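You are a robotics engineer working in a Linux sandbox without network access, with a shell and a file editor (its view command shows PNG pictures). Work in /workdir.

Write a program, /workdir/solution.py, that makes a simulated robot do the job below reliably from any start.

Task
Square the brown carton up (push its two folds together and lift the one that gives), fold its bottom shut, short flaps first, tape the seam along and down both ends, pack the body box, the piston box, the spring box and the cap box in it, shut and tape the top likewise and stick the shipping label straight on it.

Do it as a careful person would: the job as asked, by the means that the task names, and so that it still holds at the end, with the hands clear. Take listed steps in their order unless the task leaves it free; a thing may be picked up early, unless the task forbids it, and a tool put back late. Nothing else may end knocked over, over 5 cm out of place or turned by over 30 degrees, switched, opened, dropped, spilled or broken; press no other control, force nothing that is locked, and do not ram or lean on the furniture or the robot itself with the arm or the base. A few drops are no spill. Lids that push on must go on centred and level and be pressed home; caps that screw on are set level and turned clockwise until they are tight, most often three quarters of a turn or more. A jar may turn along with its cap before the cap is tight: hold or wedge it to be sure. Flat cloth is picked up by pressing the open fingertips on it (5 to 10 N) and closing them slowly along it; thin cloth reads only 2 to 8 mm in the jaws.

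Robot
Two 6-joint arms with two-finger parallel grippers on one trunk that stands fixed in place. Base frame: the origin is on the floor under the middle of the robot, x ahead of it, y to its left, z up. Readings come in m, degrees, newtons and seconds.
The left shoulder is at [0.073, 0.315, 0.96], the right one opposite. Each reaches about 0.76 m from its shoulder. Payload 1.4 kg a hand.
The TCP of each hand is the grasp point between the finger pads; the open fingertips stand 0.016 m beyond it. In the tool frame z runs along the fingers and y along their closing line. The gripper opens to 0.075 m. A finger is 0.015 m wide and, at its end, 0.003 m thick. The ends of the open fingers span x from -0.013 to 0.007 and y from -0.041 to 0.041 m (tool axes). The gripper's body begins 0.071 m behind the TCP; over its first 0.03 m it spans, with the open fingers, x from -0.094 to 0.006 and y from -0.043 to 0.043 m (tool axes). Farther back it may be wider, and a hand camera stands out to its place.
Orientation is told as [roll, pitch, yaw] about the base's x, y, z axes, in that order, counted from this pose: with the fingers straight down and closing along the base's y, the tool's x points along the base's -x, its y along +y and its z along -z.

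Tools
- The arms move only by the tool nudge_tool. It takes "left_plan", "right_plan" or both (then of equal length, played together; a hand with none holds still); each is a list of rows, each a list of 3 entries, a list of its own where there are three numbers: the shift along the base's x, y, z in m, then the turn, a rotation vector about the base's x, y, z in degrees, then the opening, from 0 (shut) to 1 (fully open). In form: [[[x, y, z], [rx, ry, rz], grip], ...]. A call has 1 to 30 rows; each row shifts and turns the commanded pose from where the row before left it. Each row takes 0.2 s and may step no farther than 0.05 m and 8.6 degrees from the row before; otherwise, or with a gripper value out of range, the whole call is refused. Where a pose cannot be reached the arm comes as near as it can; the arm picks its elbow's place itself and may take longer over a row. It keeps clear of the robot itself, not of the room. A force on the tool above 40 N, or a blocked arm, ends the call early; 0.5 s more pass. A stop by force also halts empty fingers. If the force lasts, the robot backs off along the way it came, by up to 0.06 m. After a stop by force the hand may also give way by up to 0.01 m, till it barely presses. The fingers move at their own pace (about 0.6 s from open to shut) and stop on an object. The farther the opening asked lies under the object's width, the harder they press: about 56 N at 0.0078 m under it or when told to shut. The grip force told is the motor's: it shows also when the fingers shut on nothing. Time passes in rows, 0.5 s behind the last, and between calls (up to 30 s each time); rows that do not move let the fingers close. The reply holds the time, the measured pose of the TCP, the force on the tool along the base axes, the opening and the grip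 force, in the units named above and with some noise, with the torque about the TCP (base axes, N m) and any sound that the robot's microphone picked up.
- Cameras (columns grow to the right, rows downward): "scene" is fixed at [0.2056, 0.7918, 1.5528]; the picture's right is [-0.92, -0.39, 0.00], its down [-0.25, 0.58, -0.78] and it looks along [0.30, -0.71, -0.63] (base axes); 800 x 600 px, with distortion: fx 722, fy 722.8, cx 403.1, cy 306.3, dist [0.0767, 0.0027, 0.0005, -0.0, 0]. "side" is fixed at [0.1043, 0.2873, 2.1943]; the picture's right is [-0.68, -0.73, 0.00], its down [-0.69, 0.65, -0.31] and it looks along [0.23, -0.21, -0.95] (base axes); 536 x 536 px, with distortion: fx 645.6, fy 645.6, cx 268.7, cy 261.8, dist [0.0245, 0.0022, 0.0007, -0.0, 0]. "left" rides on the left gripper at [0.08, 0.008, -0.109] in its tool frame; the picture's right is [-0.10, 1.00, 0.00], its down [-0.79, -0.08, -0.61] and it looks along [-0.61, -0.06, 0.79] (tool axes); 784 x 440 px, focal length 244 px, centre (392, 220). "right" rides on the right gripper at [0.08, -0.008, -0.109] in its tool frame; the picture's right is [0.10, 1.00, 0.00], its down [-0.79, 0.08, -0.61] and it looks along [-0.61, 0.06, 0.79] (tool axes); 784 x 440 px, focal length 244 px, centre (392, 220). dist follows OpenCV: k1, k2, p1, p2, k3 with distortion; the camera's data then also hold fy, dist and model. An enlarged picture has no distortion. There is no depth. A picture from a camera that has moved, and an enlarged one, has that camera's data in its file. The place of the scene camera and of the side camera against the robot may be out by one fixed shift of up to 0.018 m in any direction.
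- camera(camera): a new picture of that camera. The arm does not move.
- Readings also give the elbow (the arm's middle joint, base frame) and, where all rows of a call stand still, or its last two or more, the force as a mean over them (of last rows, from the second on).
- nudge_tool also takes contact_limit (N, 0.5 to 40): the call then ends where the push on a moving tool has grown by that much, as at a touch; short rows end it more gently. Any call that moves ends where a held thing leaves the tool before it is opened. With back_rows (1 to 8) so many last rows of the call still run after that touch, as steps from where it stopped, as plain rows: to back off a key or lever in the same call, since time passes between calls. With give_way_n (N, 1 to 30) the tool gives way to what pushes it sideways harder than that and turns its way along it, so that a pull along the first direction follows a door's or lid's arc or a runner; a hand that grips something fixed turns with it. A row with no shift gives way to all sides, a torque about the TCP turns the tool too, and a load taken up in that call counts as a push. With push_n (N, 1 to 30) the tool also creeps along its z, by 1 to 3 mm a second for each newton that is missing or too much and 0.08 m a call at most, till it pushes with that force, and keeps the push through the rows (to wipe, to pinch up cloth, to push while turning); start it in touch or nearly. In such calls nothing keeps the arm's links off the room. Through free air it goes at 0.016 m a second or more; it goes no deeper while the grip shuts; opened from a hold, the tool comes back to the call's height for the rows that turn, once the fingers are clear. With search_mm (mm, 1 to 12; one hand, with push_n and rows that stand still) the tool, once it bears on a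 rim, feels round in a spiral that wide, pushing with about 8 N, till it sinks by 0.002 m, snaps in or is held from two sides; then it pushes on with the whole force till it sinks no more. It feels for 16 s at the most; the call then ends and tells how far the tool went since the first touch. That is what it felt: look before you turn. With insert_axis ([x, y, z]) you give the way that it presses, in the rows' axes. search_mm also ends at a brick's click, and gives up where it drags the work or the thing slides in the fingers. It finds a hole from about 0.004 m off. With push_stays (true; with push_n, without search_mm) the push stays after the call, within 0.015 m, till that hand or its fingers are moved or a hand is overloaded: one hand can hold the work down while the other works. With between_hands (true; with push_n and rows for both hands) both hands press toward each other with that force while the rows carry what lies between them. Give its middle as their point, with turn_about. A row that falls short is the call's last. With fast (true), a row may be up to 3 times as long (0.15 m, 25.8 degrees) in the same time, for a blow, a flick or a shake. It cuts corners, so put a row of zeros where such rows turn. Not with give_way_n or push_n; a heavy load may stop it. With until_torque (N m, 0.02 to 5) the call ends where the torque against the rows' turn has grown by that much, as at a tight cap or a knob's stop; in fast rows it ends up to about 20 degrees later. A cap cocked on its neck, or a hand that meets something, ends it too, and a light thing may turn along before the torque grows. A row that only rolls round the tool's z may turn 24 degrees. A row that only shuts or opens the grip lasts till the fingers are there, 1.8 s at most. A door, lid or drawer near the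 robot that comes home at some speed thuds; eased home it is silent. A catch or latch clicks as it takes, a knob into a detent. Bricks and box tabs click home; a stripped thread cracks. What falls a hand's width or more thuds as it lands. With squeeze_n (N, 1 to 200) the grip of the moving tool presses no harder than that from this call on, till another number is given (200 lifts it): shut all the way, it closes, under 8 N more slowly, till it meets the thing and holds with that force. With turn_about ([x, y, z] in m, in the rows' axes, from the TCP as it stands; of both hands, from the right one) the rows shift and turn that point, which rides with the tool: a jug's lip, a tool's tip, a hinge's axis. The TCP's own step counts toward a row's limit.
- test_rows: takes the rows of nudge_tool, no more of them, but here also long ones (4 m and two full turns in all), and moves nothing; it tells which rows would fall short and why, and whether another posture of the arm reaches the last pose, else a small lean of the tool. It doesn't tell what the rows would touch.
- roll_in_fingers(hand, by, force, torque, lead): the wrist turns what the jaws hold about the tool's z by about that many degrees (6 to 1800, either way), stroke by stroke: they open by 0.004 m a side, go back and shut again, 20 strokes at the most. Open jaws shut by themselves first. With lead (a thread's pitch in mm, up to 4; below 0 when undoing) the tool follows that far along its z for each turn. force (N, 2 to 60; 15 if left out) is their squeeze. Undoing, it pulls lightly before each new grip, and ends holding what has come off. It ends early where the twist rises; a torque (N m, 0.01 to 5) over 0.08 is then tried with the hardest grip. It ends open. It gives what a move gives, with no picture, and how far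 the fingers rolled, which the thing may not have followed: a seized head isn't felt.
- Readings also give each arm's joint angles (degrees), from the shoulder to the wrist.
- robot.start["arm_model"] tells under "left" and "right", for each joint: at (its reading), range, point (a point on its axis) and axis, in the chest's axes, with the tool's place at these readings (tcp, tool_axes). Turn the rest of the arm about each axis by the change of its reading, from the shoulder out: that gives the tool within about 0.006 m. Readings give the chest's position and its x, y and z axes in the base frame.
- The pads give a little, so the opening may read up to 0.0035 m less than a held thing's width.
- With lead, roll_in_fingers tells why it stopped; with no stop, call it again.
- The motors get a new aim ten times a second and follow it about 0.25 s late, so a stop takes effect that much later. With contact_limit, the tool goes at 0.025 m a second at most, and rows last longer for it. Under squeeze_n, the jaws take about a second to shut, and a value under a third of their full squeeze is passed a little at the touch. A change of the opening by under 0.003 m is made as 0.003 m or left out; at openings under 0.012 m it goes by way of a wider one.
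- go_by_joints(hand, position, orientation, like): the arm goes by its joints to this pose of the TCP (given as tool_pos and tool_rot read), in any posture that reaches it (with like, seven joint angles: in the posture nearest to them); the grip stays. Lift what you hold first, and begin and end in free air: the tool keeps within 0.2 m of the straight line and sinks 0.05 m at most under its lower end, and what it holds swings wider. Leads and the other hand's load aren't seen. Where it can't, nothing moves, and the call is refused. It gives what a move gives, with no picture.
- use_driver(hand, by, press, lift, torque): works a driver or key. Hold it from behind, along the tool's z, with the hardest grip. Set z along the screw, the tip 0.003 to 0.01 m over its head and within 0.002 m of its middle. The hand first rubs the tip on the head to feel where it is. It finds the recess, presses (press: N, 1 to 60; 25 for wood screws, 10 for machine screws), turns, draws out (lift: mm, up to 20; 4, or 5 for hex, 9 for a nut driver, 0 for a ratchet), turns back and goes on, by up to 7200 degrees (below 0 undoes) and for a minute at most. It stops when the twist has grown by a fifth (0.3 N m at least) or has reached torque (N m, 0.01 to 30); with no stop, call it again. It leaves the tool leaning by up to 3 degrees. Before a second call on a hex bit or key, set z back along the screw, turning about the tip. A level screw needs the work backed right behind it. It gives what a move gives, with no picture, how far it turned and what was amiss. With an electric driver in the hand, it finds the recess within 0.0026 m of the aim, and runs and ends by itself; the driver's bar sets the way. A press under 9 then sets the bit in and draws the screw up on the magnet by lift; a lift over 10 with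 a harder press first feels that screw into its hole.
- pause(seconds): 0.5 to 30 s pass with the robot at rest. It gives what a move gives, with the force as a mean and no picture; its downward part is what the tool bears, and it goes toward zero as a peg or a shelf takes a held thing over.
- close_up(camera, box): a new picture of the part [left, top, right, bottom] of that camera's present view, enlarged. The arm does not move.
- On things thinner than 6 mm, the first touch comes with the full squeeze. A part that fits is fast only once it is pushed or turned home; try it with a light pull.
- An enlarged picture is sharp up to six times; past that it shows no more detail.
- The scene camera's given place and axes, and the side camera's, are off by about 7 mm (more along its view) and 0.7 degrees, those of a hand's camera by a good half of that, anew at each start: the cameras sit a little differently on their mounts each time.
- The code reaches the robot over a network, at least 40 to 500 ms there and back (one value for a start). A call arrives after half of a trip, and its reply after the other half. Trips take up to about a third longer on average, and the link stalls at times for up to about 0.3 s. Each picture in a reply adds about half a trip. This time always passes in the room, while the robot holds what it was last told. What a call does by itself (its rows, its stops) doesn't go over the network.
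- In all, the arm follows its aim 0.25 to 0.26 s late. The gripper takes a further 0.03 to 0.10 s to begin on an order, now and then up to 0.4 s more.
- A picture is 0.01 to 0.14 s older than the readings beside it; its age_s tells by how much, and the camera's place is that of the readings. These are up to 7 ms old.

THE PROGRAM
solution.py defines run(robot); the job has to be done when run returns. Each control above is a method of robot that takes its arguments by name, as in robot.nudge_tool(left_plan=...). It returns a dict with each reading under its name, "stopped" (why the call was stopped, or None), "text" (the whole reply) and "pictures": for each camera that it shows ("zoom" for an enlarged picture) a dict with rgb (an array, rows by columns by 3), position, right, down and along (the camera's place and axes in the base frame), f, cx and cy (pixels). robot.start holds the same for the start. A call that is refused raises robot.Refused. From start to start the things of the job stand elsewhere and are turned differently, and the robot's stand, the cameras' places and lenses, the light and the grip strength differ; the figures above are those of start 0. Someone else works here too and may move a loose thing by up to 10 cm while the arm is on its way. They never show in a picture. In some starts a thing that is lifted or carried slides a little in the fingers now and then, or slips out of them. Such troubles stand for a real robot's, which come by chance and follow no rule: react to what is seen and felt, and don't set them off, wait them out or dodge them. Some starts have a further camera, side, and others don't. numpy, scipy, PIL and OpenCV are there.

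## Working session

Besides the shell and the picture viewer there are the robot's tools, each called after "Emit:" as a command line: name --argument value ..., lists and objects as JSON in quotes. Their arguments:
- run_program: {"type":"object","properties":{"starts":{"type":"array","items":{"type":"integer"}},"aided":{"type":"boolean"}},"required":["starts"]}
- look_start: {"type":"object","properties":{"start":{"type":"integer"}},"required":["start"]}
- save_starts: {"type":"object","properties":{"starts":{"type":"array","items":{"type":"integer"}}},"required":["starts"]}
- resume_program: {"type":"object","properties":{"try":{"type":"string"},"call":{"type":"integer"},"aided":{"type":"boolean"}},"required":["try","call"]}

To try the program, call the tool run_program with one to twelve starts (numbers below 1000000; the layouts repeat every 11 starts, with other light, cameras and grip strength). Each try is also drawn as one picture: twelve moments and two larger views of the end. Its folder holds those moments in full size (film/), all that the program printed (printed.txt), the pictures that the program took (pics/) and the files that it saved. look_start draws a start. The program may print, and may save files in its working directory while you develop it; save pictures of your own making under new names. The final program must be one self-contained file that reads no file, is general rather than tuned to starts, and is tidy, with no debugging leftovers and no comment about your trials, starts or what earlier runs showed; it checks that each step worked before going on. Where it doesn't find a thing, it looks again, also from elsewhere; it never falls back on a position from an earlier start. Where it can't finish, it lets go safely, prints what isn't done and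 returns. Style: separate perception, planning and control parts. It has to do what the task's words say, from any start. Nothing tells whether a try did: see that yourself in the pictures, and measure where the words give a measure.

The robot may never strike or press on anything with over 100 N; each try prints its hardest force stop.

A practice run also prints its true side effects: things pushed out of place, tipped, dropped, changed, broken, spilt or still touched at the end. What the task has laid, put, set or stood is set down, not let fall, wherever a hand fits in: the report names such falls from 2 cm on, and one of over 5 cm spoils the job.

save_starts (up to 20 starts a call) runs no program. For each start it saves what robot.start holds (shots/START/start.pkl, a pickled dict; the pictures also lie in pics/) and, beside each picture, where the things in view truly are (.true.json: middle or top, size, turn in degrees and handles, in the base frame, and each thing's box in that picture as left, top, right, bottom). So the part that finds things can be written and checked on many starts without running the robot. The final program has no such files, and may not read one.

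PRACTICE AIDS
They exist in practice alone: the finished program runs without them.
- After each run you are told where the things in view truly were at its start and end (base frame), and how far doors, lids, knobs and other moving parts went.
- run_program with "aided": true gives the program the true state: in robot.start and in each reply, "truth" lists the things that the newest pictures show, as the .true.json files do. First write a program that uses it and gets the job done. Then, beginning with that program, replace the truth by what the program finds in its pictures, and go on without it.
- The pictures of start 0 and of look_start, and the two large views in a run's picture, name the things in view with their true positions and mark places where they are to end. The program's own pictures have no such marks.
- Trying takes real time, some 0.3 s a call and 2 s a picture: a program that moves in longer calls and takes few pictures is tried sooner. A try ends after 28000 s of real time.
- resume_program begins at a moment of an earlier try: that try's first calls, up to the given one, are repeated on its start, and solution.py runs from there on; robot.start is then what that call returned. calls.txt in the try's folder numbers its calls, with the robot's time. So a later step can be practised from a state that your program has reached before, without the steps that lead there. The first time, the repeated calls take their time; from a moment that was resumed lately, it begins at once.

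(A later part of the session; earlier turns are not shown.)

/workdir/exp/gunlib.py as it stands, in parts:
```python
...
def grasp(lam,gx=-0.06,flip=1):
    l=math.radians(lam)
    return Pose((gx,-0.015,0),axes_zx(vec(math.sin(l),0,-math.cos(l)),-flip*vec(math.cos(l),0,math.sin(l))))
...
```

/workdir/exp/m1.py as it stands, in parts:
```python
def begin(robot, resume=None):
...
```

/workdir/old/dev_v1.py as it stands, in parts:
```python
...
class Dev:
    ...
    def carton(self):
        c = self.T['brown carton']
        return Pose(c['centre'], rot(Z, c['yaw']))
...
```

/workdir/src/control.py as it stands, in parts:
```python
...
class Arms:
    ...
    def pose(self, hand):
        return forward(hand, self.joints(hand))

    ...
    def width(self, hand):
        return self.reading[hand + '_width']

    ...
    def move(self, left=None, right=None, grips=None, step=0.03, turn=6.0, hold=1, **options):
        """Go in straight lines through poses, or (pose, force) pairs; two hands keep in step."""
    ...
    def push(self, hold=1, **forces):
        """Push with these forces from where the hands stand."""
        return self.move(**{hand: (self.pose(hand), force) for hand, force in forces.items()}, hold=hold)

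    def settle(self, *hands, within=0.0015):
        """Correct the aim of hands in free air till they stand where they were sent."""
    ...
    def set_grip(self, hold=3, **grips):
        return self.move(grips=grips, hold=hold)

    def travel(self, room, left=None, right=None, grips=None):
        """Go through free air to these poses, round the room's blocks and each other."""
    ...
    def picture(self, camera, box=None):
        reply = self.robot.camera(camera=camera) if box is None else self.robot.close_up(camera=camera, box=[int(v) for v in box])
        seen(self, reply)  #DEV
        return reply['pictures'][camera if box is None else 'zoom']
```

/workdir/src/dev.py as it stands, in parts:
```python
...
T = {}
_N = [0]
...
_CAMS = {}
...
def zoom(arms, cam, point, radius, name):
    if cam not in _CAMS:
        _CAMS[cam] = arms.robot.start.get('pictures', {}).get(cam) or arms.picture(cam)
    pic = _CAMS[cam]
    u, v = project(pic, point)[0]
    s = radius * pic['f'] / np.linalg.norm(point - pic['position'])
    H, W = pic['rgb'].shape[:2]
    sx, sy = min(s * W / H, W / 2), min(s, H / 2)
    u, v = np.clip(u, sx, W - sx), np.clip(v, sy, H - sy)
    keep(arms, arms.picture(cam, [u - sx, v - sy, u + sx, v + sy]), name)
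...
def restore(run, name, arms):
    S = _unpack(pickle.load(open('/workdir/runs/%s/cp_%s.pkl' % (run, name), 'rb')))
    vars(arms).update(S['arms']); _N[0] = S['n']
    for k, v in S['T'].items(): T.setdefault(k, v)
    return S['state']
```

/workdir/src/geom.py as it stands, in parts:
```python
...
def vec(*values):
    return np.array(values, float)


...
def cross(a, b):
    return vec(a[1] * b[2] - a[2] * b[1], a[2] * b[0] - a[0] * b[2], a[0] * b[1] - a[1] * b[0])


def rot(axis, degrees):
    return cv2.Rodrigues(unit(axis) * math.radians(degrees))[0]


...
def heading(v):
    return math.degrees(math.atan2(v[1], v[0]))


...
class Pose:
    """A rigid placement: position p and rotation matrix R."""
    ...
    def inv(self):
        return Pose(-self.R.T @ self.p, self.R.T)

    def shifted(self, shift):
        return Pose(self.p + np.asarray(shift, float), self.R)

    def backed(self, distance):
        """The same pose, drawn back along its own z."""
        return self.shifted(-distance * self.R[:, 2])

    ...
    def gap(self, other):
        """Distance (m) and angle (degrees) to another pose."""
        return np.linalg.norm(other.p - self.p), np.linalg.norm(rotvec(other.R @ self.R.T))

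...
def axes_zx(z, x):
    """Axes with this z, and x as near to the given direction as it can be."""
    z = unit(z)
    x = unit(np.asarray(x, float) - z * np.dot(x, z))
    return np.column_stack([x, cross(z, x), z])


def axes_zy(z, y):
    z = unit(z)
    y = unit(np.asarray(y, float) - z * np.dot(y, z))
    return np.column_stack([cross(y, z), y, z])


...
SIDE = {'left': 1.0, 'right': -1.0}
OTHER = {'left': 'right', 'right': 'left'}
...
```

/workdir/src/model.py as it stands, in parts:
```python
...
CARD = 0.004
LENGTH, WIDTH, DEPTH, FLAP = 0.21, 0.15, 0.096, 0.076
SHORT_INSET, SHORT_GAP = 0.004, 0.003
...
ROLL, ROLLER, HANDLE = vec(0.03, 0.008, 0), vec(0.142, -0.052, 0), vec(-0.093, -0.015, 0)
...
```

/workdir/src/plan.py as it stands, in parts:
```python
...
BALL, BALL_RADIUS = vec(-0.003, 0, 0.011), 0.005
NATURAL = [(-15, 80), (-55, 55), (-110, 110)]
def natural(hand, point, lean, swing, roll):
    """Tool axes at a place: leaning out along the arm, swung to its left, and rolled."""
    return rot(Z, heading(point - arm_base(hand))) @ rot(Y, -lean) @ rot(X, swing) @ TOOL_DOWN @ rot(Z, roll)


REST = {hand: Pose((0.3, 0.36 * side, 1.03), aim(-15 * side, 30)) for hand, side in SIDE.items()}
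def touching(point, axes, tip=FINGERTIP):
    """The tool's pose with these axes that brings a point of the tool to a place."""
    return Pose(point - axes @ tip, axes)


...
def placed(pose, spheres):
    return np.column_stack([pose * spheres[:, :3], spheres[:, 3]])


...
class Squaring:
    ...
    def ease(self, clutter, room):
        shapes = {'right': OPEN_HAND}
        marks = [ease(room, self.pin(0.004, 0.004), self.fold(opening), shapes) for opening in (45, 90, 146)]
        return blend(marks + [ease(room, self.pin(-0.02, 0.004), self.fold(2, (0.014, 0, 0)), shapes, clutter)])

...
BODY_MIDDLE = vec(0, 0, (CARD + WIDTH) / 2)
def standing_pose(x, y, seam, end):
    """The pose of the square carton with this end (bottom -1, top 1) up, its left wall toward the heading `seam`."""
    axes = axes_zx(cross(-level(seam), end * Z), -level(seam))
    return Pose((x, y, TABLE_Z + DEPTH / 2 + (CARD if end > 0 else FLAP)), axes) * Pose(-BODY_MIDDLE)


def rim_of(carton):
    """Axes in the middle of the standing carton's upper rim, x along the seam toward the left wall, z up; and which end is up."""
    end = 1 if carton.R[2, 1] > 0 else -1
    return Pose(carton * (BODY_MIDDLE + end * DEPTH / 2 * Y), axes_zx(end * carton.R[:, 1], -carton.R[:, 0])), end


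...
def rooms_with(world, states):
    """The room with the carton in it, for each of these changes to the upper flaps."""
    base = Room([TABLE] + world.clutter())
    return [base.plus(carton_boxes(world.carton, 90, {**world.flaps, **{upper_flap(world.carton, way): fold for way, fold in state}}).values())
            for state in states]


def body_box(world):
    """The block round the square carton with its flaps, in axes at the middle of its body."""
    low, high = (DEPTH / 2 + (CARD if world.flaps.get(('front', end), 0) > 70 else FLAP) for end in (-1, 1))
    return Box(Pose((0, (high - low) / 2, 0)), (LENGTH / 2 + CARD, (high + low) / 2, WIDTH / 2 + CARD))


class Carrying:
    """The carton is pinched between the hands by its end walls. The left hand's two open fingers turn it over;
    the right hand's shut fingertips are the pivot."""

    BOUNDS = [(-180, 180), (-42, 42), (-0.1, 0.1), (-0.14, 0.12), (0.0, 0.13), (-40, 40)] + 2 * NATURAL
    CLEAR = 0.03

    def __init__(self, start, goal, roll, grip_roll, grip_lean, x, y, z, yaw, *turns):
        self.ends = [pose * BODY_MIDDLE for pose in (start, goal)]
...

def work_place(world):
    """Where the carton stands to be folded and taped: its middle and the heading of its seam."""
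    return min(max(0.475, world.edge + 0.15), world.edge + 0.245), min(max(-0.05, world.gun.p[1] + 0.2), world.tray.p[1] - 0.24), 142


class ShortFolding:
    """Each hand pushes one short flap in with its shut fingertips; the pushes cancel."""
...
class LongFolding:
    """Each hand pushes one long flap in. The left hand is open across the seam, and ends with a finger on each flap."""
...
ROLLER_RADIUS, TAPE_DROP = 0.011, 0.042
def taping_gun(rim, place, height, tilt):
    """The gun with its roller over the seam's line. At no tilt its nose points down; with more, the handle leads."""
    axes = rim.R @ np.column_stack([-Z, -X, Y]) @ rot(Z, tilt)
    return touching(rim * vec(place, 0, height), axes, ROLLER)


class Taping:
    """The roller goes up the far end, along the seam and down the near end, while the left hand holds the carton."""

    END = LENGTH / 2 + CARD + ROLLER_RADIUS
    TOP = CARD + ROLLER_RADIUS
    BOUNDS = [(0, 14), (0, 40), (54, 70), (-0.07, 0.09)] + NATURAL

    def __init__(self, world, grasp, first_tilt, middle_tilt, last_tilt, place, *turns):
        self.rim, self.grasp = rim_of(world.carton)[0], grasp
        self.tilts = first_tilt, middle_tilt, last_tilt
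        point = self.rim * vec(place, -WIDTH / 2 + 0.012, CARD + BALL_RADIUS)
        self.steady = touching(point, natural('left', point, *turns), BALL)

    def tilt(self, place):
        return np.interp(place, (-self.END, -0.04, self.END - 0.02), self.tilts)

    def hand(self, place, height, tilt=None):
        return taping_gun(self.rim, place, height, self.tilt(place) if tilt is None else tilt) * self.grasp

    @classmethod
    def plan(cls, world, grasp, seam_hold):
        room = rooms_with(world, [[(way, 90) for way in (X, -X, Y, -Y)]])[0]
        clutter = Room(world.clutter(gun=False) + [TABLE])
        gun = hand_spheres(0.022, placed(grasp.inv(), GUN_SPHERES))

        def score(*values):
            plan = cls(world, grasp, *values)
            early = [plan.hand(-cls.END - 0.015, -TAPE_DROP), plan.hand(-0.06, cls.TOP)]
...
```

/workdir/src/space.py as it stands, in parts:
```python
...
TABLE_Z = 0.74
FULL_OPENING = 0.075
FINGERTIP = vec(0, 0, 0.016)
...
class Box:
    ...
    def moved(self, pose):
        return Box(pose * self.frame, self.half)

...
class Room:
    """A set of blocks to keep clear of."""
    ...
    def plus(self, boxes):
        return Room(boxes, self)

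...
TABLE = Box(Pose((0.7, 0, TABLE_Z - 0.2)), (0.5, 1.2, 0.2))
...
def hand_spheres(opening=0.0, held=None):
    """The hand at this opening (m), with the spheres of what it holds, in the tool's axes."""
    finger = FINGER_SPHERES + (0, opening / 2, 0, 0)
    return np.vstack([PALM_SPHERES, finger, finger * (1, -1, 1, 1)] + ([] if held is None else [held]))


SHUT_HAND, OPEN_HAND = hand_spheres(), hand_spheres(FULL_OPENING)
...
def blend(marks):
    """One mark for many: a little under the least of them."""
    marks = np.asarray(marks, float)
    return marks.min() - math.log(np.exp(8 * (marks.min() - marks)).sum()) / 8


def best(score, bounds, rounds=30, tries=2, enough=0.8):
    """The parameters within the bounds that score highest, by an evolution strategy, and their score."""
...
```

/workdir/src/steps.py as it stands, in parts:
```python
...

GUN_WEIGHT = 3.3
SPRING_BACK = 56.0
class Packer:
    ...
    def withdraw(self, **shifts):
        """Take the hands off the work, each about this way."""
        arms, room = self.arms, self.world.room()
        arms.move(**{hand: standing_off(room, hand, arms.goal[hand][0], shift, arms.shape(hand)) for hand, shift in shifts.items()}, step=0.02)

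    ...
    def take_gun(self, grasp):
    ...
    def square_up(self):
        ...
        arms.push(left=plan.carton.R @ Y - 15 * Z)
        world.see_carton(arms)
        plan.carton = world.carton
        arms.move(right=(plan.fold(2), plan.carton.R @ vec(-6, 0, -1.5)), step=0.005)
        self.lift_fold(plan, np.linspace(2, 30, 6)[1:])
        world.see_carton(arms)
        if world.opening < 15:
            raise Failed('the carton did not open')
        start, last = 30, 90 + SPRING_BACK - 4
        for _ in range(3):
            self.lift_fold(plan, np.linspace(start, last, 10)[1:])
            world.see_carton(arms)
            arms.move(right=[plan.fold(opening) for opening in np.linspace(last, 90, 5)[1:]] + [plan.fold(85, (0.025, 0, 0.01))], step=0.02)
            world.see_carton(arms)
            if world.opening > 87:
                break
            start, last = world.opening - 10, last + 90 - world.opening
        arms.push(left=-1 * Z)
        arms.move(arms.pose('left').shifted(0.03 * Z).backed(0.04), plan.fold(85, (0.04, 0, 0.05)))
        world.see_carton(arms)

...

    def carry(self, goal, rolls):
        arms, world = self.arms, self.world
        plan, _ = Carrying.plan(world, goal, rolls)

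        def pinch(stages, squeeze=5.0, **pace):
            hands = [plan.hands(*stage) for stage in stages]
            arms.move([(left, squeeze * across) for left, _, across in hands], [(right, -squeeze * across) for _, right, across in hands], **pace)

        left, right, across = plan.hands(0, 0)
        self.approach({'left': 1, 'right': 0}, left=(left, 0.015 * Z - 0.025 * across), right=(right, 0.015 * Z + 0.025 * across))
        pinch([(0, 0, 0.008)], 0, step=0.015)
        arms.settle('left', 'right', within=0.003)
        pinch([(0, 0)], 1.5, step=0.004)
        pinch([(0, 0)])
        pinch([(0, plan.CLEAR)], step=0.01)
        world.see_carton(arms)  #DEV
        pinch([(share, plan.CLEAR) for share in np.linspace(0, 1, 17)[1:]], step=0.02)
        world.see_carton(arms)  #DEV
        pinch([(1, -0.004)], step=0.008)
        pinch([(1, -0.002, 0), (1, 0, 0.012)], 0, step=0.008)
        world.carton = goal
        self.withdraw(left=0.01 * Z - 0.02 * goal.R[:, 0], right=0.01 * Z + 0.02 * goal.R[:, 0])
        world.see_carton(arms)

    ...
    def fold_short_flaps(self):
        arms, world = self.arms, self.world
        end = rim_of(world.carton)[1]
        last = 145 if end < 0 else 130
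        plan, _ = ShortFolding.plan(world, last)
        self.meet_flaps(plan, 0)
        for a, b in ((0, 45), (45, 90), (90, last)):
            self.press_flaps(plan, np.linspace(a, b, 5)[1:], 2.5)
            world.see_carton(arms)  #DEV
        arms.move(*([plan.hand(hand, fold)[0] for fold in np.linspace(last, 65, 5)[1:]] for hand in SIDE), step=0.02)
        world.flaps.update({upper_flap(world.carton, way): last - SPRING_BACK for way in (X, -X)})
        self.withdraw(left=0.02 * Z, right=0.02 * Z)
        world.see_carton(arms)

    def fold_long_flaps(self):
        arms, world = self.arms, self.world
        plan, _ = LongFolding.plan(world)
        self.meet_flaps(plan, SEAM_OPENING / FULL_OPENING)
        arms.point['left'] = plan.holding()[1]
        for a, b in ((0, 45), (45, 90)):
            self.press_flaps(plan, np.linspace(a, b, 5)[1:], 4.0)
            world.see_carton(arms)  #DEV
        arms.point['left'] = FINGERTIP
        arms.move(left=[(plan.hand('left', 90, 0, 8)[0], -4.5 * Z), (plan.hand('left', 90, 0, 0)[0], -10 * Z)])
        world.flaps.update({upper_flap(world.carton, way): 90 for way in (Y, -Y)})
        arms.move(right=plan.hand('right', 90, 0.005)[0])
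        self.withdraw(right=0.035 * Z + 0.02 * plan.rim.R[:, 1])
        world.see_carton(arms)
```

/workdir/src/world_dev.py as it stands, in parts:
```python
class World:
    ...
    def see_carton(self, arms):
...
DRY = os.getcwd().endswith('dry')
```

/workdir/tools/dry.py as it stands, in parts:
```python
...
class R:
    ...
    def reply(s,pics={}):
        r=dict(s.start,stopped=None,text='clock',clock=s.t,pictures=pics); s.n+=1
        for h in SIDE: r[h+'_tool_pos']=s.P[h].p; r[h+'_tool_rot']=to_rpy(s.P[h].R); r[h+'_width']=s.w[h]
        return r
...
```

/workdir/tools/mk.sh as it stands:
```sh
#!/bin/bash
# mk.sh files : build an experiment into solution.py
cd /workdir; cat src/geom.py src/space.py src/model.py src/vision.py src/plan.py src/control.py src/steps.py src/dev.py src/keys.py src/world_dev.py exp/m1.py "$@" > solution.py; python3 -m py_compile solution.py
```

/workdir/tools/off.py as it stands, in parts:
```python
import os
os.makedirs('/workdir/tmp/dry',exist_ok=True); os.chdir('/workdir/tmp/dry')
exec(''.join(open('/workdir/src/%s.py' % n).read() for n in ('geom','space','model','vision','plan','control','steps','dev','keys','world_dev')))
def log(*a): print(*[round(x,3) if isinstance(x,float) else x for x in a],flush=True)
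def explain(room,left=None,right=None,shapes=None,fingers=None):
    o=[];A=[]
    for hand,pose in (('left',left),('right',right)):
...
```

View /workdir/runs/022_start5/film.png

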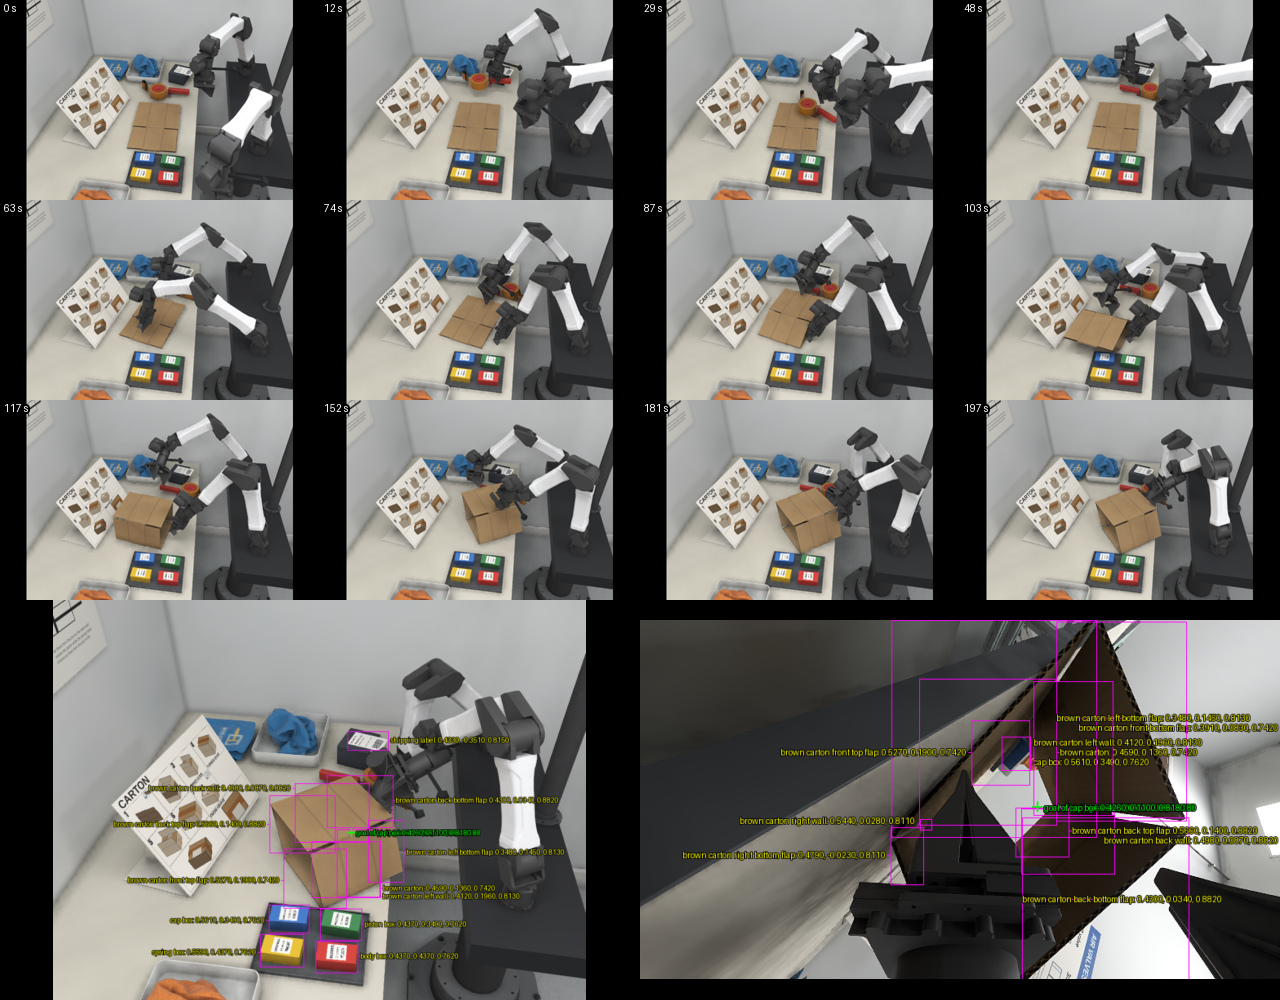

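```bash
cd /workdir
python3 - <<'E'
import re
s=open('/workdir/src/plan.py').read()
a=s.index('class Carrying:'); b=s.index('def work_place')
new='''class Turning:
    """The way of the carton through the air from one pose to another, rolling about its long axis."""

    BOUNDS = [(-0.1, 0.1), (-0.14, 0.12), (0.0, 0.13), (-40, 40)]
    CLEAR = 0.03

    def __init__(self, start, goal, x, y, z, yaw):
        self.ends = [pose * BODY_MIDDLE for pose in (start, goal)]
        self.yaws, self.rolls = (np.unwrap([angle(pose.R) for pose in (start, goal)], period=360) for angle in
                                 (lambda R: heading(R[:, 0]), lambda R: heading(R[2, :0:-1])))
        self.bulge, self.swerve = vec(x, y, z), yaw

    def body(self, share, lift=CLEAR):
        arch, rolled = math.sin(math.pi * share), share * share * (3 - 2 * share)
        place = self.ends[0] + share * (self.ends[1] - self.ends[0]) + arch * self.bulge + lift * Z
        return Pose(place, rot(Z, np.interp(share, (0, 1), self.yaws) + arch * self.swerve) @ rot(X, np.interp(rolled, (0, 1), self.rolls)))

    def marks(self, room, box):
        """How well the carton keeps clear of the room on its way, and how direct that is."""
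        corners = np.column_stack([np.vstack([box.corners(), (box.corners() + box.corners()[::-1] * (1, -1, -1)) / 2]), np.zeros(16)])
        marks = [(room.gap(placed(self.body(share), corners)) - 0.012) / 0.015 for share in (0.17, 0.33, 0.5, 0.67, 0.83)]
        return marks + [1.2], np.abs(self.bulge).sum() + 0.002 * abs(self.swerve)


FLAP_GRIP = 0.55


class FlapCarrying(Turning):
    """One hand holds the carton by the uppermost of the flaps that are to end up on top."""

    BOUNDS = [(-0.04, 0.04), (-45, 45)] + Turning.BOUNDS
    HOLD = 0.026

    def __init__(self, start, goal, hand, facing, along, slant, *way):
        super().__init__(start, goal, *way)
        end, upper = rim_of(goal)[1], math.copysign(1, start.R[2, 2])
        self.hand_name = hand
        self.grasp = Pose((along, end * (DEPTH / 2 + FLAP - self.HOLD), upper * (WIDTH + CARD) / 2),
                          axes_zy(rot(Z, slant) @ (-end * Y), facing * Z))

    def hand(self, share, lift=Turning.CLEAR, off=0.0):
        return (self.body(share, lift) * self.grasp).backed(off)

    @classmethod
    def plan(cls, world, goal):
        room, box = Room([TABLE] + world.clutter()), body_box(world)

        def score(hand, *values):
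            plan = cls(world.carton, goal, hand, *values)
            marks, detour = plan.marks(room, box)
            stages = [(0, 0, 0.06), (0, 0), (0.25,), (0.5,), (0.75,), (1,), (1, 0), (1, 0, 0.055)]
            return blend(marks + [ease(room, **{hand: plan.hand(*stage)}) for stage in stages]) - detour - 5 * abs(values[1]) - 0.004 * abs(values[2])

        options = [(kind, *best(lambda *values: score(*kind, *values), cls.BOUNDS, 14, 1)) for kind in itertools.product(SIDE, (1, -1))]
        kind, values, mark = max(options, key=lambda option: option[2])
        log('   plan flap carry', kind, values.round(2), [round(o[2], 2) for o in options])  #DEV
        return cls(world.carton, goal, *kind, *values), mark


class Pinching(Turning):
    """The carton is pinched between the hands by its end walls. The left hand's two open fingers turn it over;
    the right hand's shut fingertips are the pivot."""

    BOUNDS = [(-180, 180), (-42, 42)] + 2 * NATURAL + Turning.BOUNDS

    def __init__(self, start, goal, grip_roll, grip_lean, *values):
        super().__init__(start, goal, *values[6:])
        self.grip, self.turns = rot(X, grip_roll) @ axes_zx(X, Z) @ rot(Y, grip_lean), np.array(values[:6])

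    def hands(self, share, lift=Turning.CLEAR, off=0.0):
        """Both hands, so far off the walls, and the way from the left one to the right."""
        body, reach = self.body(share, lift), LENGTH / 2 + CARD + BALL_RADIUS + off
        pivot = body * (reach * X)
        axes = natural('right', pivot, *((1 - share) * self.turns[:3] + share * self.turns[3:]))
        return body * touching(-reach * X, self.grip, BALL), touching(pivot, axes, BALL), body.R[:, 0]

    @classmethod
    def plan(cls, world, goal):
        clutter, room, box = Room(world.clutter()), Room([TABLE] + world.clutter()), body_box(world)
        shapes = {'left': OPEN_HAND}

        def score(*values):
            plan = cls(world.carton, goal, *values)
            marks, detour = plan.marks(room, box)
            marks += [ease(room.plus([box.moved(plan.body(share, 0))]), *plan.hands(share, 0, 0.006)[:2], shapes, clutter) for share in (0, 1)]
            marks += [ease(room.plus([box.moved(plan.body(share))]), *plan.hands(share)[:2], shapes) for share in (0.25, 0.5, 0.75)]
            return blend(marks) - detour - 0.002 * np.abs(plan.turns[:3] - plan.turns[3:]).sum()

        values, mark = best(score, cls.BOUNDS, tries=3, enough=0.0)
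        log('   plan pinch', values.round(2), mark)  #DEV
        return cls(world.carton, goal, *values), mark


'''
open('/workdir/src/plan.py','w').write(s[:a]+new+s[b:])
s=open('/workdir/src/steps.py').read()
s=s.replace('''    def carry(self, goal, rolls):
        arms, world = self.arms, self.world
        plan, _ = Carrying.plan(world, goal, rolls)
''','''    def stand_up(self, goal):
        """Take the lying carton by a flap and stand it at the goal."""
        arms, world = self.arms, self.world
        plan, _ = FlapCarrying.plan(world, goal)
        hand = plan.hand_name
        arms.travel(world.room(), **{OTHER[hand]: REST[OTHER[hand]], hand: plan.hand(0, 0, 0.065)}, grips={hand: FLAP_GRIP})
        arms.move(**{hand: plan.hand(0, 0)}, step=0.015)
        arms.settle(hand, within=0.002)
        arms.set_grip(**{hand: 0})
        log('   flap grip', arms.width(hand))  #DEV
        arms.load[hand] = plan.grasp.inv().p, CARTON_WEIGHT
        arms.move(**{hand: [plan.hand(share) for share in np.linspace(0, 1, 13)]}, step=0.02)
        world.see_carton(arms)  #DEV
        arms.settle(hand, within=0.003)
        arms.load[hand] = None
        arms.move(**{hand: plan.hand(1, -0.001)}, step=0.008)
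        world.see_carton(arms)  #DEV
        arms.set_grip(**{hand: FLAP_GRIP})
        arms.move(**{hand: plan.hand(1, 0, 0.06)}, step=0.02)
        world.carton = goal
        world.see_carton(arms)

    def pinch_over(self, goal):
        arms, world = self.arms, self.world
        plan, _ = Pinching.plan(world, goal)
''').replace('GUN_WEIGHT = 3.3','GUN_WEIGHT, CARTON_WEIGHT = 3.3, 1.0')
s=s.replace('''        start, last = 30, 90 + SPRING_BACK - 4
''','''        start, last = 30, 138
''').replace('''            start, last = world.opening - 10, last + 90 - world.opening
''','''            start = world.opening - 10
''')
open('/workdir/src/steps.py','w').write(s)
E
cat > tmp/p5.py <<'E'
exec(open('/workdir/tools/off.py').read())
import time
class A: pass
a=A(); S=restore('022_start5','square',a); P=S['packer']; w=P.world
print(work_place(w))
t=time.time()
goal=standing_pose(*work_place(w),-1)
plan,m=FlapCarrying.plan(w,goal); print(time.time()-t)
room=Room([TABLE]+w.clutter())
for st in [(0, 0, 0.06), (0, 0), (0.25,), (0.5,), (0.75,), (1,), (1, 0), (1, 0, 0.055)]: explain(room,**{plan.hand_name:plan.hand(*st)})
print(plan.body(0,0), w.carton*Pose(BODY_MIDDLE)); print(plan.body(1,0), goal*Pose(BODY_MIDDLE))
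w.carton=goal; w.opening=90
ShortFolding.plan(w,145); LongFolding.plan(w)
w.flaps={(k,-1):90 for k in ('front','back','left','right')}
x,y,seam=work_place(w)
for s2 in (142,120,100):
  for dx,dy in ((0,0),(0.03,0.03)):
    lying=Pose((x+dx,y+dy,TABLE_Z+WIDTH/2+CARD),rot(Z,s2-180)@rot(X,180))*Pose(-BODY_MIDDLE)
    t=time.time(); Pinching.plan(w,lying); print(s2,time.time()-t)
E
python3 tmp/p5.py
```

```text
(np.float64(0.488), np.float64(0.0), 142)
   plan flap carry ('left', 1) [ -0.04 -45.     0.     0.     0.02  -1.95] [np.float64(-1.63), np.float64(-3.99), np.float64(-15.75), np.float64(-14.48)]
2.8762004375457764
      l q[-12, 44, 147, -101, 23, -90] m-13 room71(1) 
      l q[-2, 45, 140, -95, 33, -90] m-7 room74(5) 
      l q[16, 10, 145, -54, 65, -85] m30 room130(-3) 
      l q[24, 8, 111, 2, 80, -61] m57 room189(-6) 
      l q[21, 22, 81, 32, 75, -34] m56 room235(-6) 
      l q[23, 19, 88, 29, 80, -11] m59 room218(-6) 
      l q[23, 20, 94, 22, 80, -11] m66 room215(8) 
      l q[22, 11, 97, 29, 79, -12] m59 room204(-6) 
Pose([0.598, 0.142, 0.8186], [-179.9, 0.0, 79.9]) Pose([0.598, 0.142, 0.8186], [-179.9, -0.0, 79.9])
Pose([0.488, 0.0, 0.864], [-90.0, 0.0, 142.0]) Pose([0.488, 0.0, 0.864], [-90.0, 0.0, 142.0])
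   plan short [  0.01  -0.    55.74  -8.63  13.8   40.97  -8.38  11.34  -0.01  37.01  19.92 -19.67  29.82  11.07 -19.61] -0.359
   plan long [  0.08  46.41 -16.5   -0.03  50.33  34.08  -8.86  38.32  34.54  -7.07] 0.557
   plan pinch [-57.82  31.43  45.03  47.89  25.32  38.58  49.61   6.15  -0.02   0.     0.07 -22.  ] 0.303
142 3.468611478805542
   plan pinch [-39.96  29.21  53.34  51.65   8.74  45.33  45.07   9.4   -0.04   0.     0.04 -21.04] 0.151
142 3.4706225395202637
   plan pinch [-52.04  25.23  48.81  50.52  35.48  36.43  51.57  33.29   0.01   0.04   0.05 -14.54] 0.686
120 3.634469747543335
   plan pinch [-48.66  25.39  54.66  45.88  70.35  25.98  35.99  93.41  -0.     0.     0.04  -1.52] 0.63
120 3.6658661365509033
   plan pinch [-46.03  26.42  52.09  51.54  44.38  45.01  40.14  32.13   0.     0.02   0.11  -1.72] 0.55
100 3.387265205383301
   plan pinch [-30.56  34.89  46.12  41.59  54.39  33.49  44.57  60.03  -0.     0.01   0.04  -1.76] 0.228
100 3.1296536922454834
```

```bash
cd /workdir && python3 - <<'E'
s=open('/workdir/src/plan.py').read()
a=s.index('class FlapCarrying'); b=s.index('class Pinching')
new='''class FlapCarrying(Turning):
    """One hand holds the carton by one of the short flaps that are to end up on top."""

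    BOUNDS = [(-0.035, 0.035), (-55, 55)] + Turning.BOUNDS
    HOLD = 0.022

    def __init__(self, start, goal, hand, along, slant, *way):
        super().__init__(start, goal, *way)
        end, self.hand_name = rim_of(goal)[1], hand
        fingers = rot(X, slant) @ (-end * Y)
        place = vec(-SIDE[hand] * (LENGTH + CARD) / 2, end * (DEPTH / 2 - SHORT_INSET + FLAP - self.HOLD), along)
        self.grasp = Pose(place, axes_zy(fingers, -X))

    def hand(self, share, lift=Turning.CLEAR, off=0.0):
        return (self.body(share, lift) * self.grasp).backed(off)

    @classmethod
    def plan(cls, world, goal):
        room, box = Room([TABLE] + world.clutter()), body_box(world)
        shapes = dict.fromkeys(SIDE, hand_spheres(FLAP_GRIP * FULL_OPENING))

        def score(hand, *values):
            plan = cls(world.carton, goal, hand, *values)
            marks, detour = plan.marks(room, box)
            stages = [(0, 0, 0.06), (0, 0), (0.25,), (0.5,), (0.75,), (1,), (1, 0), (1, 0, 0.055)]
            marks += [ease(room, **{hand: plan.hand(*stage)}, shapes=shapes, fingers=room) for stage in stages]
            return blend(marks) - detour - 5 * abs(values[0]) - 0.004 * abs(values[1])

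        options = [(hand, *best(lambda *values: score(hand, *values), cls.BOUNDS, 14, 1)) for hand in SIDE]
        hand, values, mark = max(options, key=lambda option: option[2])
        log('   plan flap carry', hand, values.round(2), [round(float(o[2]), 2) for o in options])  #DEV
        return cls(world.carton, goal, hand, *values), mark


'''
open('/workdir/src/plan.py','w').write(s[:a]+new+s[b:])
E
sed -i '/^w.flaps=/,$d' tmp/p5.py; cat >> tmp/p5.py <<'E'
plan,m=ShortFolding.plan(w,135)
folds=(0,50,100,135); rooms = rooms_with(w, [[(way, fold) for way in plan.WAYS.values()] for fold in folds])
for f,r in zip(folds,rooms): explain(r,*(plan.hand(h,f)[0] for h in SIDE))
E
python3 tmp/p5.py
```

```text
(np.float64(0.488), np.float64(0.0), 142)
   plan flap carry left [  0.   -10.26   0.01   0.01   0.02  -1.67] [-1.25, -4.53]
1.5970709323883057
      l q[-1, 37, 157, -94, 79, -2] m-6 room-4(8) 
      l q[1, 42, 143, -85, 81, -2] m3 room-18(8) 
      l q[19, 7, 142, -33, 111, 10] m33 room101(8) 
      l q[26, 15, 94, 45, 114, 39] m43 room176(8) 
      l q[22, 42, 43, 93, 93, 57] m-5 room266(8) 
      l q[24, 38, 53, 91, 80, 76] m-3 room264(-6) 
      l q[24, 37, 62, 83, 80, 76] m5 room261(8) 
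      l q[23, 42, 41, 100, 80, 75] m-12 room274(-6) 
Pose([0.598, 0.142, 0.8186], [-179.9, 0.0, 79.9]) Pose([0.598, 0.142, 0.8186], [-179.9, -0.0, 79.9])
Pose([0.488, 0.0, 0.864], [-90.0, 0.0, 142.0]) Pose([0.488, 0.0, 0.864], [-90.0, 0.0, 142.0])
   plan short [  0.01  -0.    55.74  -8.63  13.8   40.97  -8.38  11.34  -0.01  37.01  19.92 -19.67  29.82  11.07 -19.61] -0.359
   plan long [  0.08  46.41 -16.5   -0.03  50.33  34.08  -8.86  38.32  34.54  -7.07] 0.557
   plan short [  0.01  -0.01  57.2   -5.97   1.61  48.8   -7.78   5.38   0.01  30.36   9.57  -8.86  14.31   0.95 -11.89] -0.032
      l q[31, -8, 131, 0, 81, -4] m44 room62(0) | r q[20, 49, 39, 62, 79, -12] m17 room46(1) arms195
      l q[31, 5, 120, 1, 81, -5] m55 room37(0) | r q[26, 49, 41, 66, 83, -12] m19 room37(1) arms96
      l q[32, 14, 118, -3, 80, -6] m57 room19(0) | r q[29, 52, 44, 65, 86, -11] m22 room14(1) arms49
      l q[31, 17, 122, -8, 80, -7] m53 room13(0) | r q[29, 60, 36, 69, 89, -11] m14 room9(6) arms67
```

```bash
cd /workdir && cat > tmp/p6.py <<'E'
exec(open('/workdir/tools/off.py').read())
class A: pass
a=A(); S=restore('022_start5','square',a); P=S['packer']; w=P.world
room=Room([TABLE]+w.clutter())
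for along in (0,0.03):
  for slant in (-20,-35,-50):
    print('along',along,'slant',slant)
    for seam in (142,160):
        goal=standing_pose(0.488,0,seam,-1)
        plan=FlapCarrying(w.carton,goal,'left',along,slant,0,0,0,0)
        if seam==142: explain(room,left=plan.hand(0,0))
        explain(room,left=plan.hand(1,0.02))
print('right')
for slant in (-10,-20,-35):
    plan=FlapCarrying(w.carton,goal,'right',0.02,slant,0,0,0,0); explain(room,right=plan.hand(0,0))
E
python3 tmp/p6.py
```

```text
along 0 slant -20
      l q[2, 34, 140, -63, 82, -3] m25 room-2(8) 
      l q[21, 41, 55, 90, 71, 72] m-2 room268(2) 
      l q[25, 28, 75, 75, 70, 96] m13 room235(-6) 
along 0 slant -35
      l q[3, 27, 130, -32, 84, -4] m45 room26(8) 
      l q[17, 46, 52, 95, 58, 65] m-7 room242(2) 
      l q[21, 29, 81, 70, 55, 91] m18 room242(2) 
along 0 slant -50
      l q[3, 29, 114, -3, 86, -5] m61 room56(8) 
      l q[14, 54, 48, 103, 45, 56] m-15 room215(2) 
      l q[17, 31, 85, 67, 40, 85] m21 room215(2) 
along 0.03 slant -20
      l q[2, 26, 140, -56, 82, -3] m32 room20(8) 
      l q[17, 44, 48, 95, 71, 68] m-7 room268(2) 
      l q[21, 28, 74, 77, 70, 91] m11 room251(-6) 
along 0.03 slant -35
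      l q[3, 22, 128, -25, 84, -4] m47 room49(8) 
      l q[14, 52, 43, 102, 59, 61] m-14 room242(2) 
      l q[16, 30, 79, 74, 55, 85] m14 room242(2) 
along 0.03 slant -50
      l q[3, 25, 112, 3, 86, -5] m63 room84(8) 
      l q[11, 61, 35, 112, 47, 51] m-24 room215(2) 
      l q[13, 33, 82, 73, 41, 79] m15 room215(2) 
right
      r q[55, 51, 99, -38, 153, 21] m25 room3(8) 
      r q[53, 48, 93, -12, 147, 34] m31 room28(8) 
      r q[50, 48, 81, 16, 135, 45] m43 room66(8) 
```

```bash
cd /workdir && cat > tmp/p5.py <<'E'
exec(open('/workdir/tools/off.py').read())
import time
class A: pass
for seam in (152,160):
  for x,y in ((0.47,0.0),(0.49,0.03)):
    a=A(); S=restore('022_start5','square',a); P=S['packer']; w=P.world
    print('---',seam,x,y)
    goal=standing_pose(x,y,seam,-1)
    plan,m=FlapCarrying.plan(w,goal)
    w.carton=goal; w.opening=90
    ShortFolding.plan(w,135); lp,_=LongFolding.plan(w)
    Taping.plan(w,P.gun_in_hand.inv(),lp.hand('left',90,0,0)[0])
E
python3 tmp/p5.py
```

```text
--- 152 0.47 0.0
   plan flap carry left [ -0.04 -41.75  -0.03  -0.03   0.03  20.48] [-0.42, -4.67]
   plan short [  0.     0.    75.    -5.73   4.45  47.45  -2.62  -2.52   0.01  38.17   0.   -17.69  14.81   1.77 -17.07] -0.123
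   plan long [ 0.07 45.33 13.78 -0.03 43.83 36.56 -1.18 34.89 37.25 -1.35] 0.558
   plan tape [  5.48  18.87  54.     0.07  56.3  -53.71 -66.  ] 0.214
--- 152 0.49 0.03
   plan flap carry left [  0.   -19.82  -0.01   0.01   0.02  14.19] [-0.74, -5.3]
   plan short [  0.01  -0.01  56.26   9.12  -5.49  49.78   3.83  -3.73   0.01  35.06   5.97 -26.14  23.55  11.28 -25.9 ] -0.221
   plan long [  0.07  46.93  49.79  -0.03  45.64  41.86 -23.    38.61  41.43 -20.83] 0.553
   plan tape [  4.23  23.77  54.     0.07  64.46 -50.86 -32.93] 0.21
--- 160 0.47 0.0
   plan flap carry left [ -0.04 -55.    -0.1    0.03   0.04  29.97] [0.3, -5.07]
   plan short [  0.01  -0.01  58.17   8.06  -9.37  46.35  10.77 -11.77   0.01  33.45  18.7  -24.24  13.36   2.83 -31.59] -0.106
   plan long [ 0.07 43.94  7.33 -0.03 36.06 41.64 -8.22 32.93 40.25 -6.82] 0.561
   plan tape [  5.08  20.46  56.6    0.07  43.16 -50.83 -65.96] 0.216
--- 160 0.49 0.03
   plan flap carry left [ -0.04 -49.52  -0.07  -0.     0.04  27.59] [-0.02, -5.49]
   plan short [ -0.    -0.01  53.93   4.61  -9.97  48.5    9.78 -11.79   0.01  39.55   6.74 -29.97  25.85  14.55 -29.43] -0.283
   plan long [ 0.07 44.57 14.17 -0.03 40.44 36.65 -3.62 36.12 36.16 -3.04] 0.571
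   plan tape [  3.15  25.35  57.98   0.07  42.15 -54.94 -53.86] 0.217
```

```bash
cd /workdir && python3 - <<'E'
s=open('/workdir/src/plan.py').read()
s=s.replace("return min(max(0.475, world.edge + 0.15), world.edge + 0.245), min(max(-0.05, world.gun.p[1] + 0.2), world.tray.p[1] - 0.24), 142",
"return min(max(0.47, world.edge + 0.13), world.edge + 0.245), min(max(-0.05, world.gun.p[1] + 0.2), world.tray.p[1] - 0.24), 160")
s=s.replace('''    def hand(self, place, height, tilt=None):
        return taping_gun(self.rim, place, height, self.tilt(place) if tilt is None else tilt) * self.grasp
''','''    def hand(self, place, height, tilt=None):
        return taping_gun(self.rim, place, height, self.tilt(place) if tilt is None else tilt) * self.grasp

    def rolling(self, way, off=0.0, tilt=None):
        """The hand when the roller has come this far past the middle of the top, and the way into the card there."""
        flat, bend = LENGTH / 2 + CARD, math.pi / 2 * ROLLER_RADIUS
        angle = min(max(abs(way) - flat, 0.0), bend) / ROLLER_RADIUS
        normal = vec(math.copysign(math.sin(angle), way), 0, math.cos(angle))
        point = vec(np.clip(way, -flat, flat), 0, CARD - max(abs(way) - flat - bend, 0.0)) + (ROLLER_RADIUS + off) * normal
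        return self.hand(point[0], point[2], tilt), -self.rim.R @ normal
''')
s=s.replace("    TOP = CARD + ROLLER_RADIUS\n","    TOP = CARD + ROLLER_RADIUS\n    CORNER = LENGTH / 2 + CARD\n    WALL = CORNER + math.pi / 2 * ROLLER_RADIUS\n    FOOT = WALL + TAPE_DROP\n")
open('/workdir/src/plan.py','w').write(s)
s=open('/workdir/src/steps.py').read()
s=s.replace("        last = 145 if end < 0 else 130\n","        last = 138 if end < 0 else 130\n")
s=s.replace('''        self.withdraw(right=0.035 * Z + 0.02 * plan.rim.R[:, 1])
''','''        self.withdraw(right=0.035 * Z + 0.02 * plan.rim.R[:, 1])
        self.seam_hold = plan.hand('left', 90, 0, 0)[0]
''')
s+='''
    # Taping

    def roll(self, plan, ways, press, pull=0.0, **pace):
        keys = []
        for way in ways:
            pose, inward = plan.rolling(way)
            keys.append((pose, press * inward + pull * cross(inward, plan.rim.R[:, 1])))
        self.arms.move(right=keys, **{'step': 0.008, **pace})
        self.watch()  #DEV

    def watch(self, name=None):  #DEV
        arms = self.arms; self.world.see_carton(arms); t = T['red tape gun']; g = arms.pose('right') * self.gun_in_hand  #DEV
        log('      gun true-FK', np.subtract(t['centre'], g.p), 'roller in rim', rim_of(self.world.carton)[0].inv() * (g * ROLLER), [k for k in T if 'tape' in k])  #DEV
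        zoom(arms, 'scene', self.world.carton * BODY_MIDDLE + 0.07 * Z, 0.17, 'z%03d' % _N[0])  #DEV

    def tape_seam(self):
        arms, world = self.arms, self.world
        self.take_gun(self.taping_grasp)
        plan, _ = Taping.plan(world, self.gun_in_hand.inv(), self.seam_hold)
        arms.point['right'] = self.gun_in_hand * ROLLER
        arms.travel(world.room(), right=plan.rolling(-plan.FOOT, 0.025)[0].shifted(0.03 * Z))
        arms.move(right=plan.rolling(-plan.FOOT, 0.012)[0], step=0.015)
        arms.settle('right', within=0.002)
        self.watch()  #DEV
        self.roll(plan, [-plan.FOOT], 4.0)
        self.roll(plan, [-plan.WALL], 4.0, 1.0)
        self.roll(plan, [*np.linspace(-plan.WALL, -plan.CORNER, 4)[1:], -0.06], 6.0, 1.0)
        arms.push(left=-2 * Z)
        lifted = arms.pose('left').shifted(0.03 * Z)
        arms.move(left=[lifted, plan.steady.shifted(0.03 * Z), plan.steady.shifted(0.004 * Z), (plan.steady, -8 * Z)], grips={'left': 0}, step=0.02)
        self.watch()  #DEV
        self.roll(plan, [0.02], 8.0, 1.5)
        self.roll(plan, [plan.CORNER], 8.0, 1.5)
        self.roll(plan, [*np.linspace(plan.CORNER, plan.WALL, 4)[1:], plan.FOOT], 4.0, 1.0)
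        for tilt in (40, 25):
            pose, inward = plan.rolling(plan.FOOT, 0.011 if tilt < 30 else 0.003, tilt)
            arms.move(right=(pose, 4 * inward), turn=4)
            self.watch()  #DEV
        arms.move(right=[plan.rolling(plan.FOOT, 0.035, 25)[0], plan.rolling(plan.FOOT, 0.035, 25)[0].shifted(0.08 * Z)], step=0.015)
        arms.point['right'] = FINGERTIP
        self.watch()  #DEV
        arms.push(left=-1 * Z)
        arms.move(left=arms.pose('left').shifted(0.05 * Z))
        self.watch()  #DEV
'''
open('/workdir/src/steps.py','w').write(s)
E
cat > exp/a2.py <<'E'
def run(robot):
    P, arms, world, cp = begin(robot, ('022_start5', 'square'))
    try:
        P.stand_up(standing_pose(*work_place(world), -1)); cp('up')
        assert DRY or world.carton.R[2, 1] < -0.95
        P.fold_short_flaps(); cp('short')
        zoom(arms, 'scene', world.carton * BODY_MIDDLE, 0.2, 'short')
        P.fold_long_flaps(); cp('long')
        zoom(arms, 'scene', world.carton * BODY_MIDDLE, 0.2, 'long')
        assert DRY or min(world.flaps[w, -1] for w in ('front', 'back')) > 75
        P.tape_seam(); cp('taped')
    except (Failed, AssertionError) as e:
        log('!! FAILED', e)
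E
python3 - <<'E'
s=open('/workdir/src/dev.py').read()
s=s.replace("""    vars(arms).update(S['arms']); _N[0] = S['n']
""","""    vars(arms).update(S['arms']); _N[0] = S['n']
    if os.getcwd().endswith('dry'):
        arms.robot._r.P = dict(arms.order); arms.reading = arms.robot._r.reply()
""")
s=s.replace("""        _CAMS[cam] = arms.robot.start.get('pictures', {}).get(cam) or arms.picture(cam)""","""        _CAMS[cam] = (arms.robot.start.get('pictures') or {}).get(cam) or arms.picture(cam)""")
open('/workdir/src/dev.py','w').write(s)
E
sed -i 's/^        if DRY: self.opening = 90 if .*$/        if DRY: self.opening = 90 if self.opening > 2 or arms.goal["left"][1][2] < -10 else 2; return/' src/world_dev.py
tools/mk.sh exp/a2.py && python3 tools/dry.py 5; grep plan tmp/dry/log.txt; sed -n 58,63p runs/022_start5/calls.txt | cut -c1-150
```

```text
start 5 calls 97 t 112
   plan flap carry left [ -0.04 -55.    -0.1    0.03   0.04  29.97] [0.3, -5.07]
   plan short [  0.01  -0.01  52.16   0.57 -15.79  46.88  10.55 -15.29   0.01  32.49   9.93 -20.26  12.9    3.7  -31.28] -0.201
   plan long [ 0.07 43.94  7.33 -0.03 36.06 41.64 -8.22 32.93 40.25 -6.82] 0.561
   plan tape [  6.6   15.43  54.     0.07  54.8  -48.23 -69.66] 0.217
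58 114.0 s camera
59 116.0 s nudge_tool
60 117.4 s nudge_tool
61 117.5 s camera
62 135.0 s nudge_tool
63 137.9 s nudge_tool
```

Emit:
resume_program --try "022_start5" --call 61 --aided true

```text
start 5: the program ran to its end; ended at 145 s after 15 calls; force stops 0; side effects: none; picture: runs/023_start5/film.png
truly, at the start (base frame, m): brown carton middle [0.545, 0.173, 0.742], turned -88.0 degrees; body box middle [0.437, 0.437, 0.762], turned -88.0 degrees; brown carton inside top [0.503, 0.172, 0.818], turned -88.0 degrees; piston box middle [0.437, 0.349, 0.762], turned -93.0 degrees; spring box middle [0.559, 0.437, 0.762], turned -91.0 degrees; cap box middle [0.559, 0.349, 0.762], turned -87.0 degrees; shipping label middle [0.433, -0.351, 0.815], turned -106.0 degrees; brown carton back bottom flap middle [0.464, 0.021, 0.751], turned to 0.0 degrees (shut 90.0, open 0.0); brown carton right bottom flap middle [0.468, -0.009, 0.744], turned to -0.0 degrees (shut 90.0, open 0.0); brown carton front bottom flap middle [0.459, 0.171, 0.742], turned to 0.0 degrees (shut 90.0, open 0.0); brown carton left bottom flap middle [0.462, 0.201, 0.748], turned to 0.0 degrees (shut 90.0, open 0.0); brown carton back wall middle [0.55, 0.023, 0.751], turned to 178.0 degrees (shut 90.0, open 0.0); brown carton left wall middle [0.544, 0.203, 0.748], turned to 2.0 degrees (shut 90.0, open 0.0); red tape gun middle [0.538, -0.175, 0.769], turned -2.0 degrees; grey goods tray middle [0.498, 0.393, 0.745], turned -90.0 degrees; brown carton back top flap middle [0.636, 0.026, 0.751], turned to 0.0 degrees (shut 90.0, open 0.0)
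truly, at the end (base frame, m): brown carton middle [0.648, 0.126, 0.742], turned -119.0 degrees; body box middle [0.437, 0.437, 0.762], turned -88.0 degrees; brown carton inside top [0.611, 0.146, 0.818], turned -119.0 degrees; piston box middle [0.437, 0.349, 0.762], turned -93.0 degrees; spring box middle [0.559, 0.437, 0.762], turned -91.0 degrees; cap box middle [0.559, 0.349, 0.762], turned -87.0 degrees; shipping label middle [0.433, -0.351, 0.815], turned -106.0 degrees; brown carton right bottom flap middle [0.52, 0.064, 0.818], turned to 0.0 degrees (shut 90.0, open 0.0); brown carton back bottom flap middle [0.563, 0.152, 0.895], turned to -0.7 degrees (shut 90.0, open 0.0); brown carton right wall middle [0.592, 0.025, 0.818], turned to 83.1 degrees (shut 90.0, open 0.0); brown carton back wall middle [0.639, 0.111, 0.894], turned to 96.9 degrees (shut 90.0, open 0.0); label feeder middle [0.458, -0.358, 0.777], turned -106.0 degrees; red tape gun middle [0.419, -0.2, 0.769], turned 167.0 degrees; brown carton front bottom flap middle [0.572, 0.168, 0.742], turned to 0.2 degrees (shut 90.0, open 0.0); brown carton right top flap middle [0.665, -0.015, 0.818], turned to -0.0 degrees (shut 90.0, open 0.0); brown carton back top flap middle [0.715, 0.069, 0.894], turned to 0.0 degrees (shut 90.0, open 0.0)
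truly, parts that move: brown carton back bottom flap turns from 90 (shut) to 0 (open) degrees: 0 at the start, -0.7 to 13.7 on the way, -0.7 at the end; brown carton right bottom flap turns from 90 (shut) to 0 (open) degrees: -0 at the start, -0 to -0 on the way, 0 at the end; brown carton front bottom flap turns from 90 (shut) to 0 (open) degrees: 0 at the start, -0.1 to 0.2 on the way, 0.2 at the end; brown carton left bottom flap turns from 90 (shut) to 0 (open) degrees: 0 at the start, 0 to 0 on the way, -0 at the end; brown carton back wall turns from 90 (shut) to 0 (open) degrees: 178 at the start, 45 to 178 on the way, 96.9 at the end; brown carton left wall turns from 90 (shut) to 0 (open) degrees: 2 at the start, 2 to 135 on the way, 83.1 at the end; brown carton back top flap turns from 90 (shut) to 0 (open) degrees: 0 at the start, 0 to 0 on the way, 0 at the end; brown carton front top flap turns from 90 (shut) to 0 (open) degrees: 0 at the start, 0 to 0.1 on the way, 0.1 at the end
```

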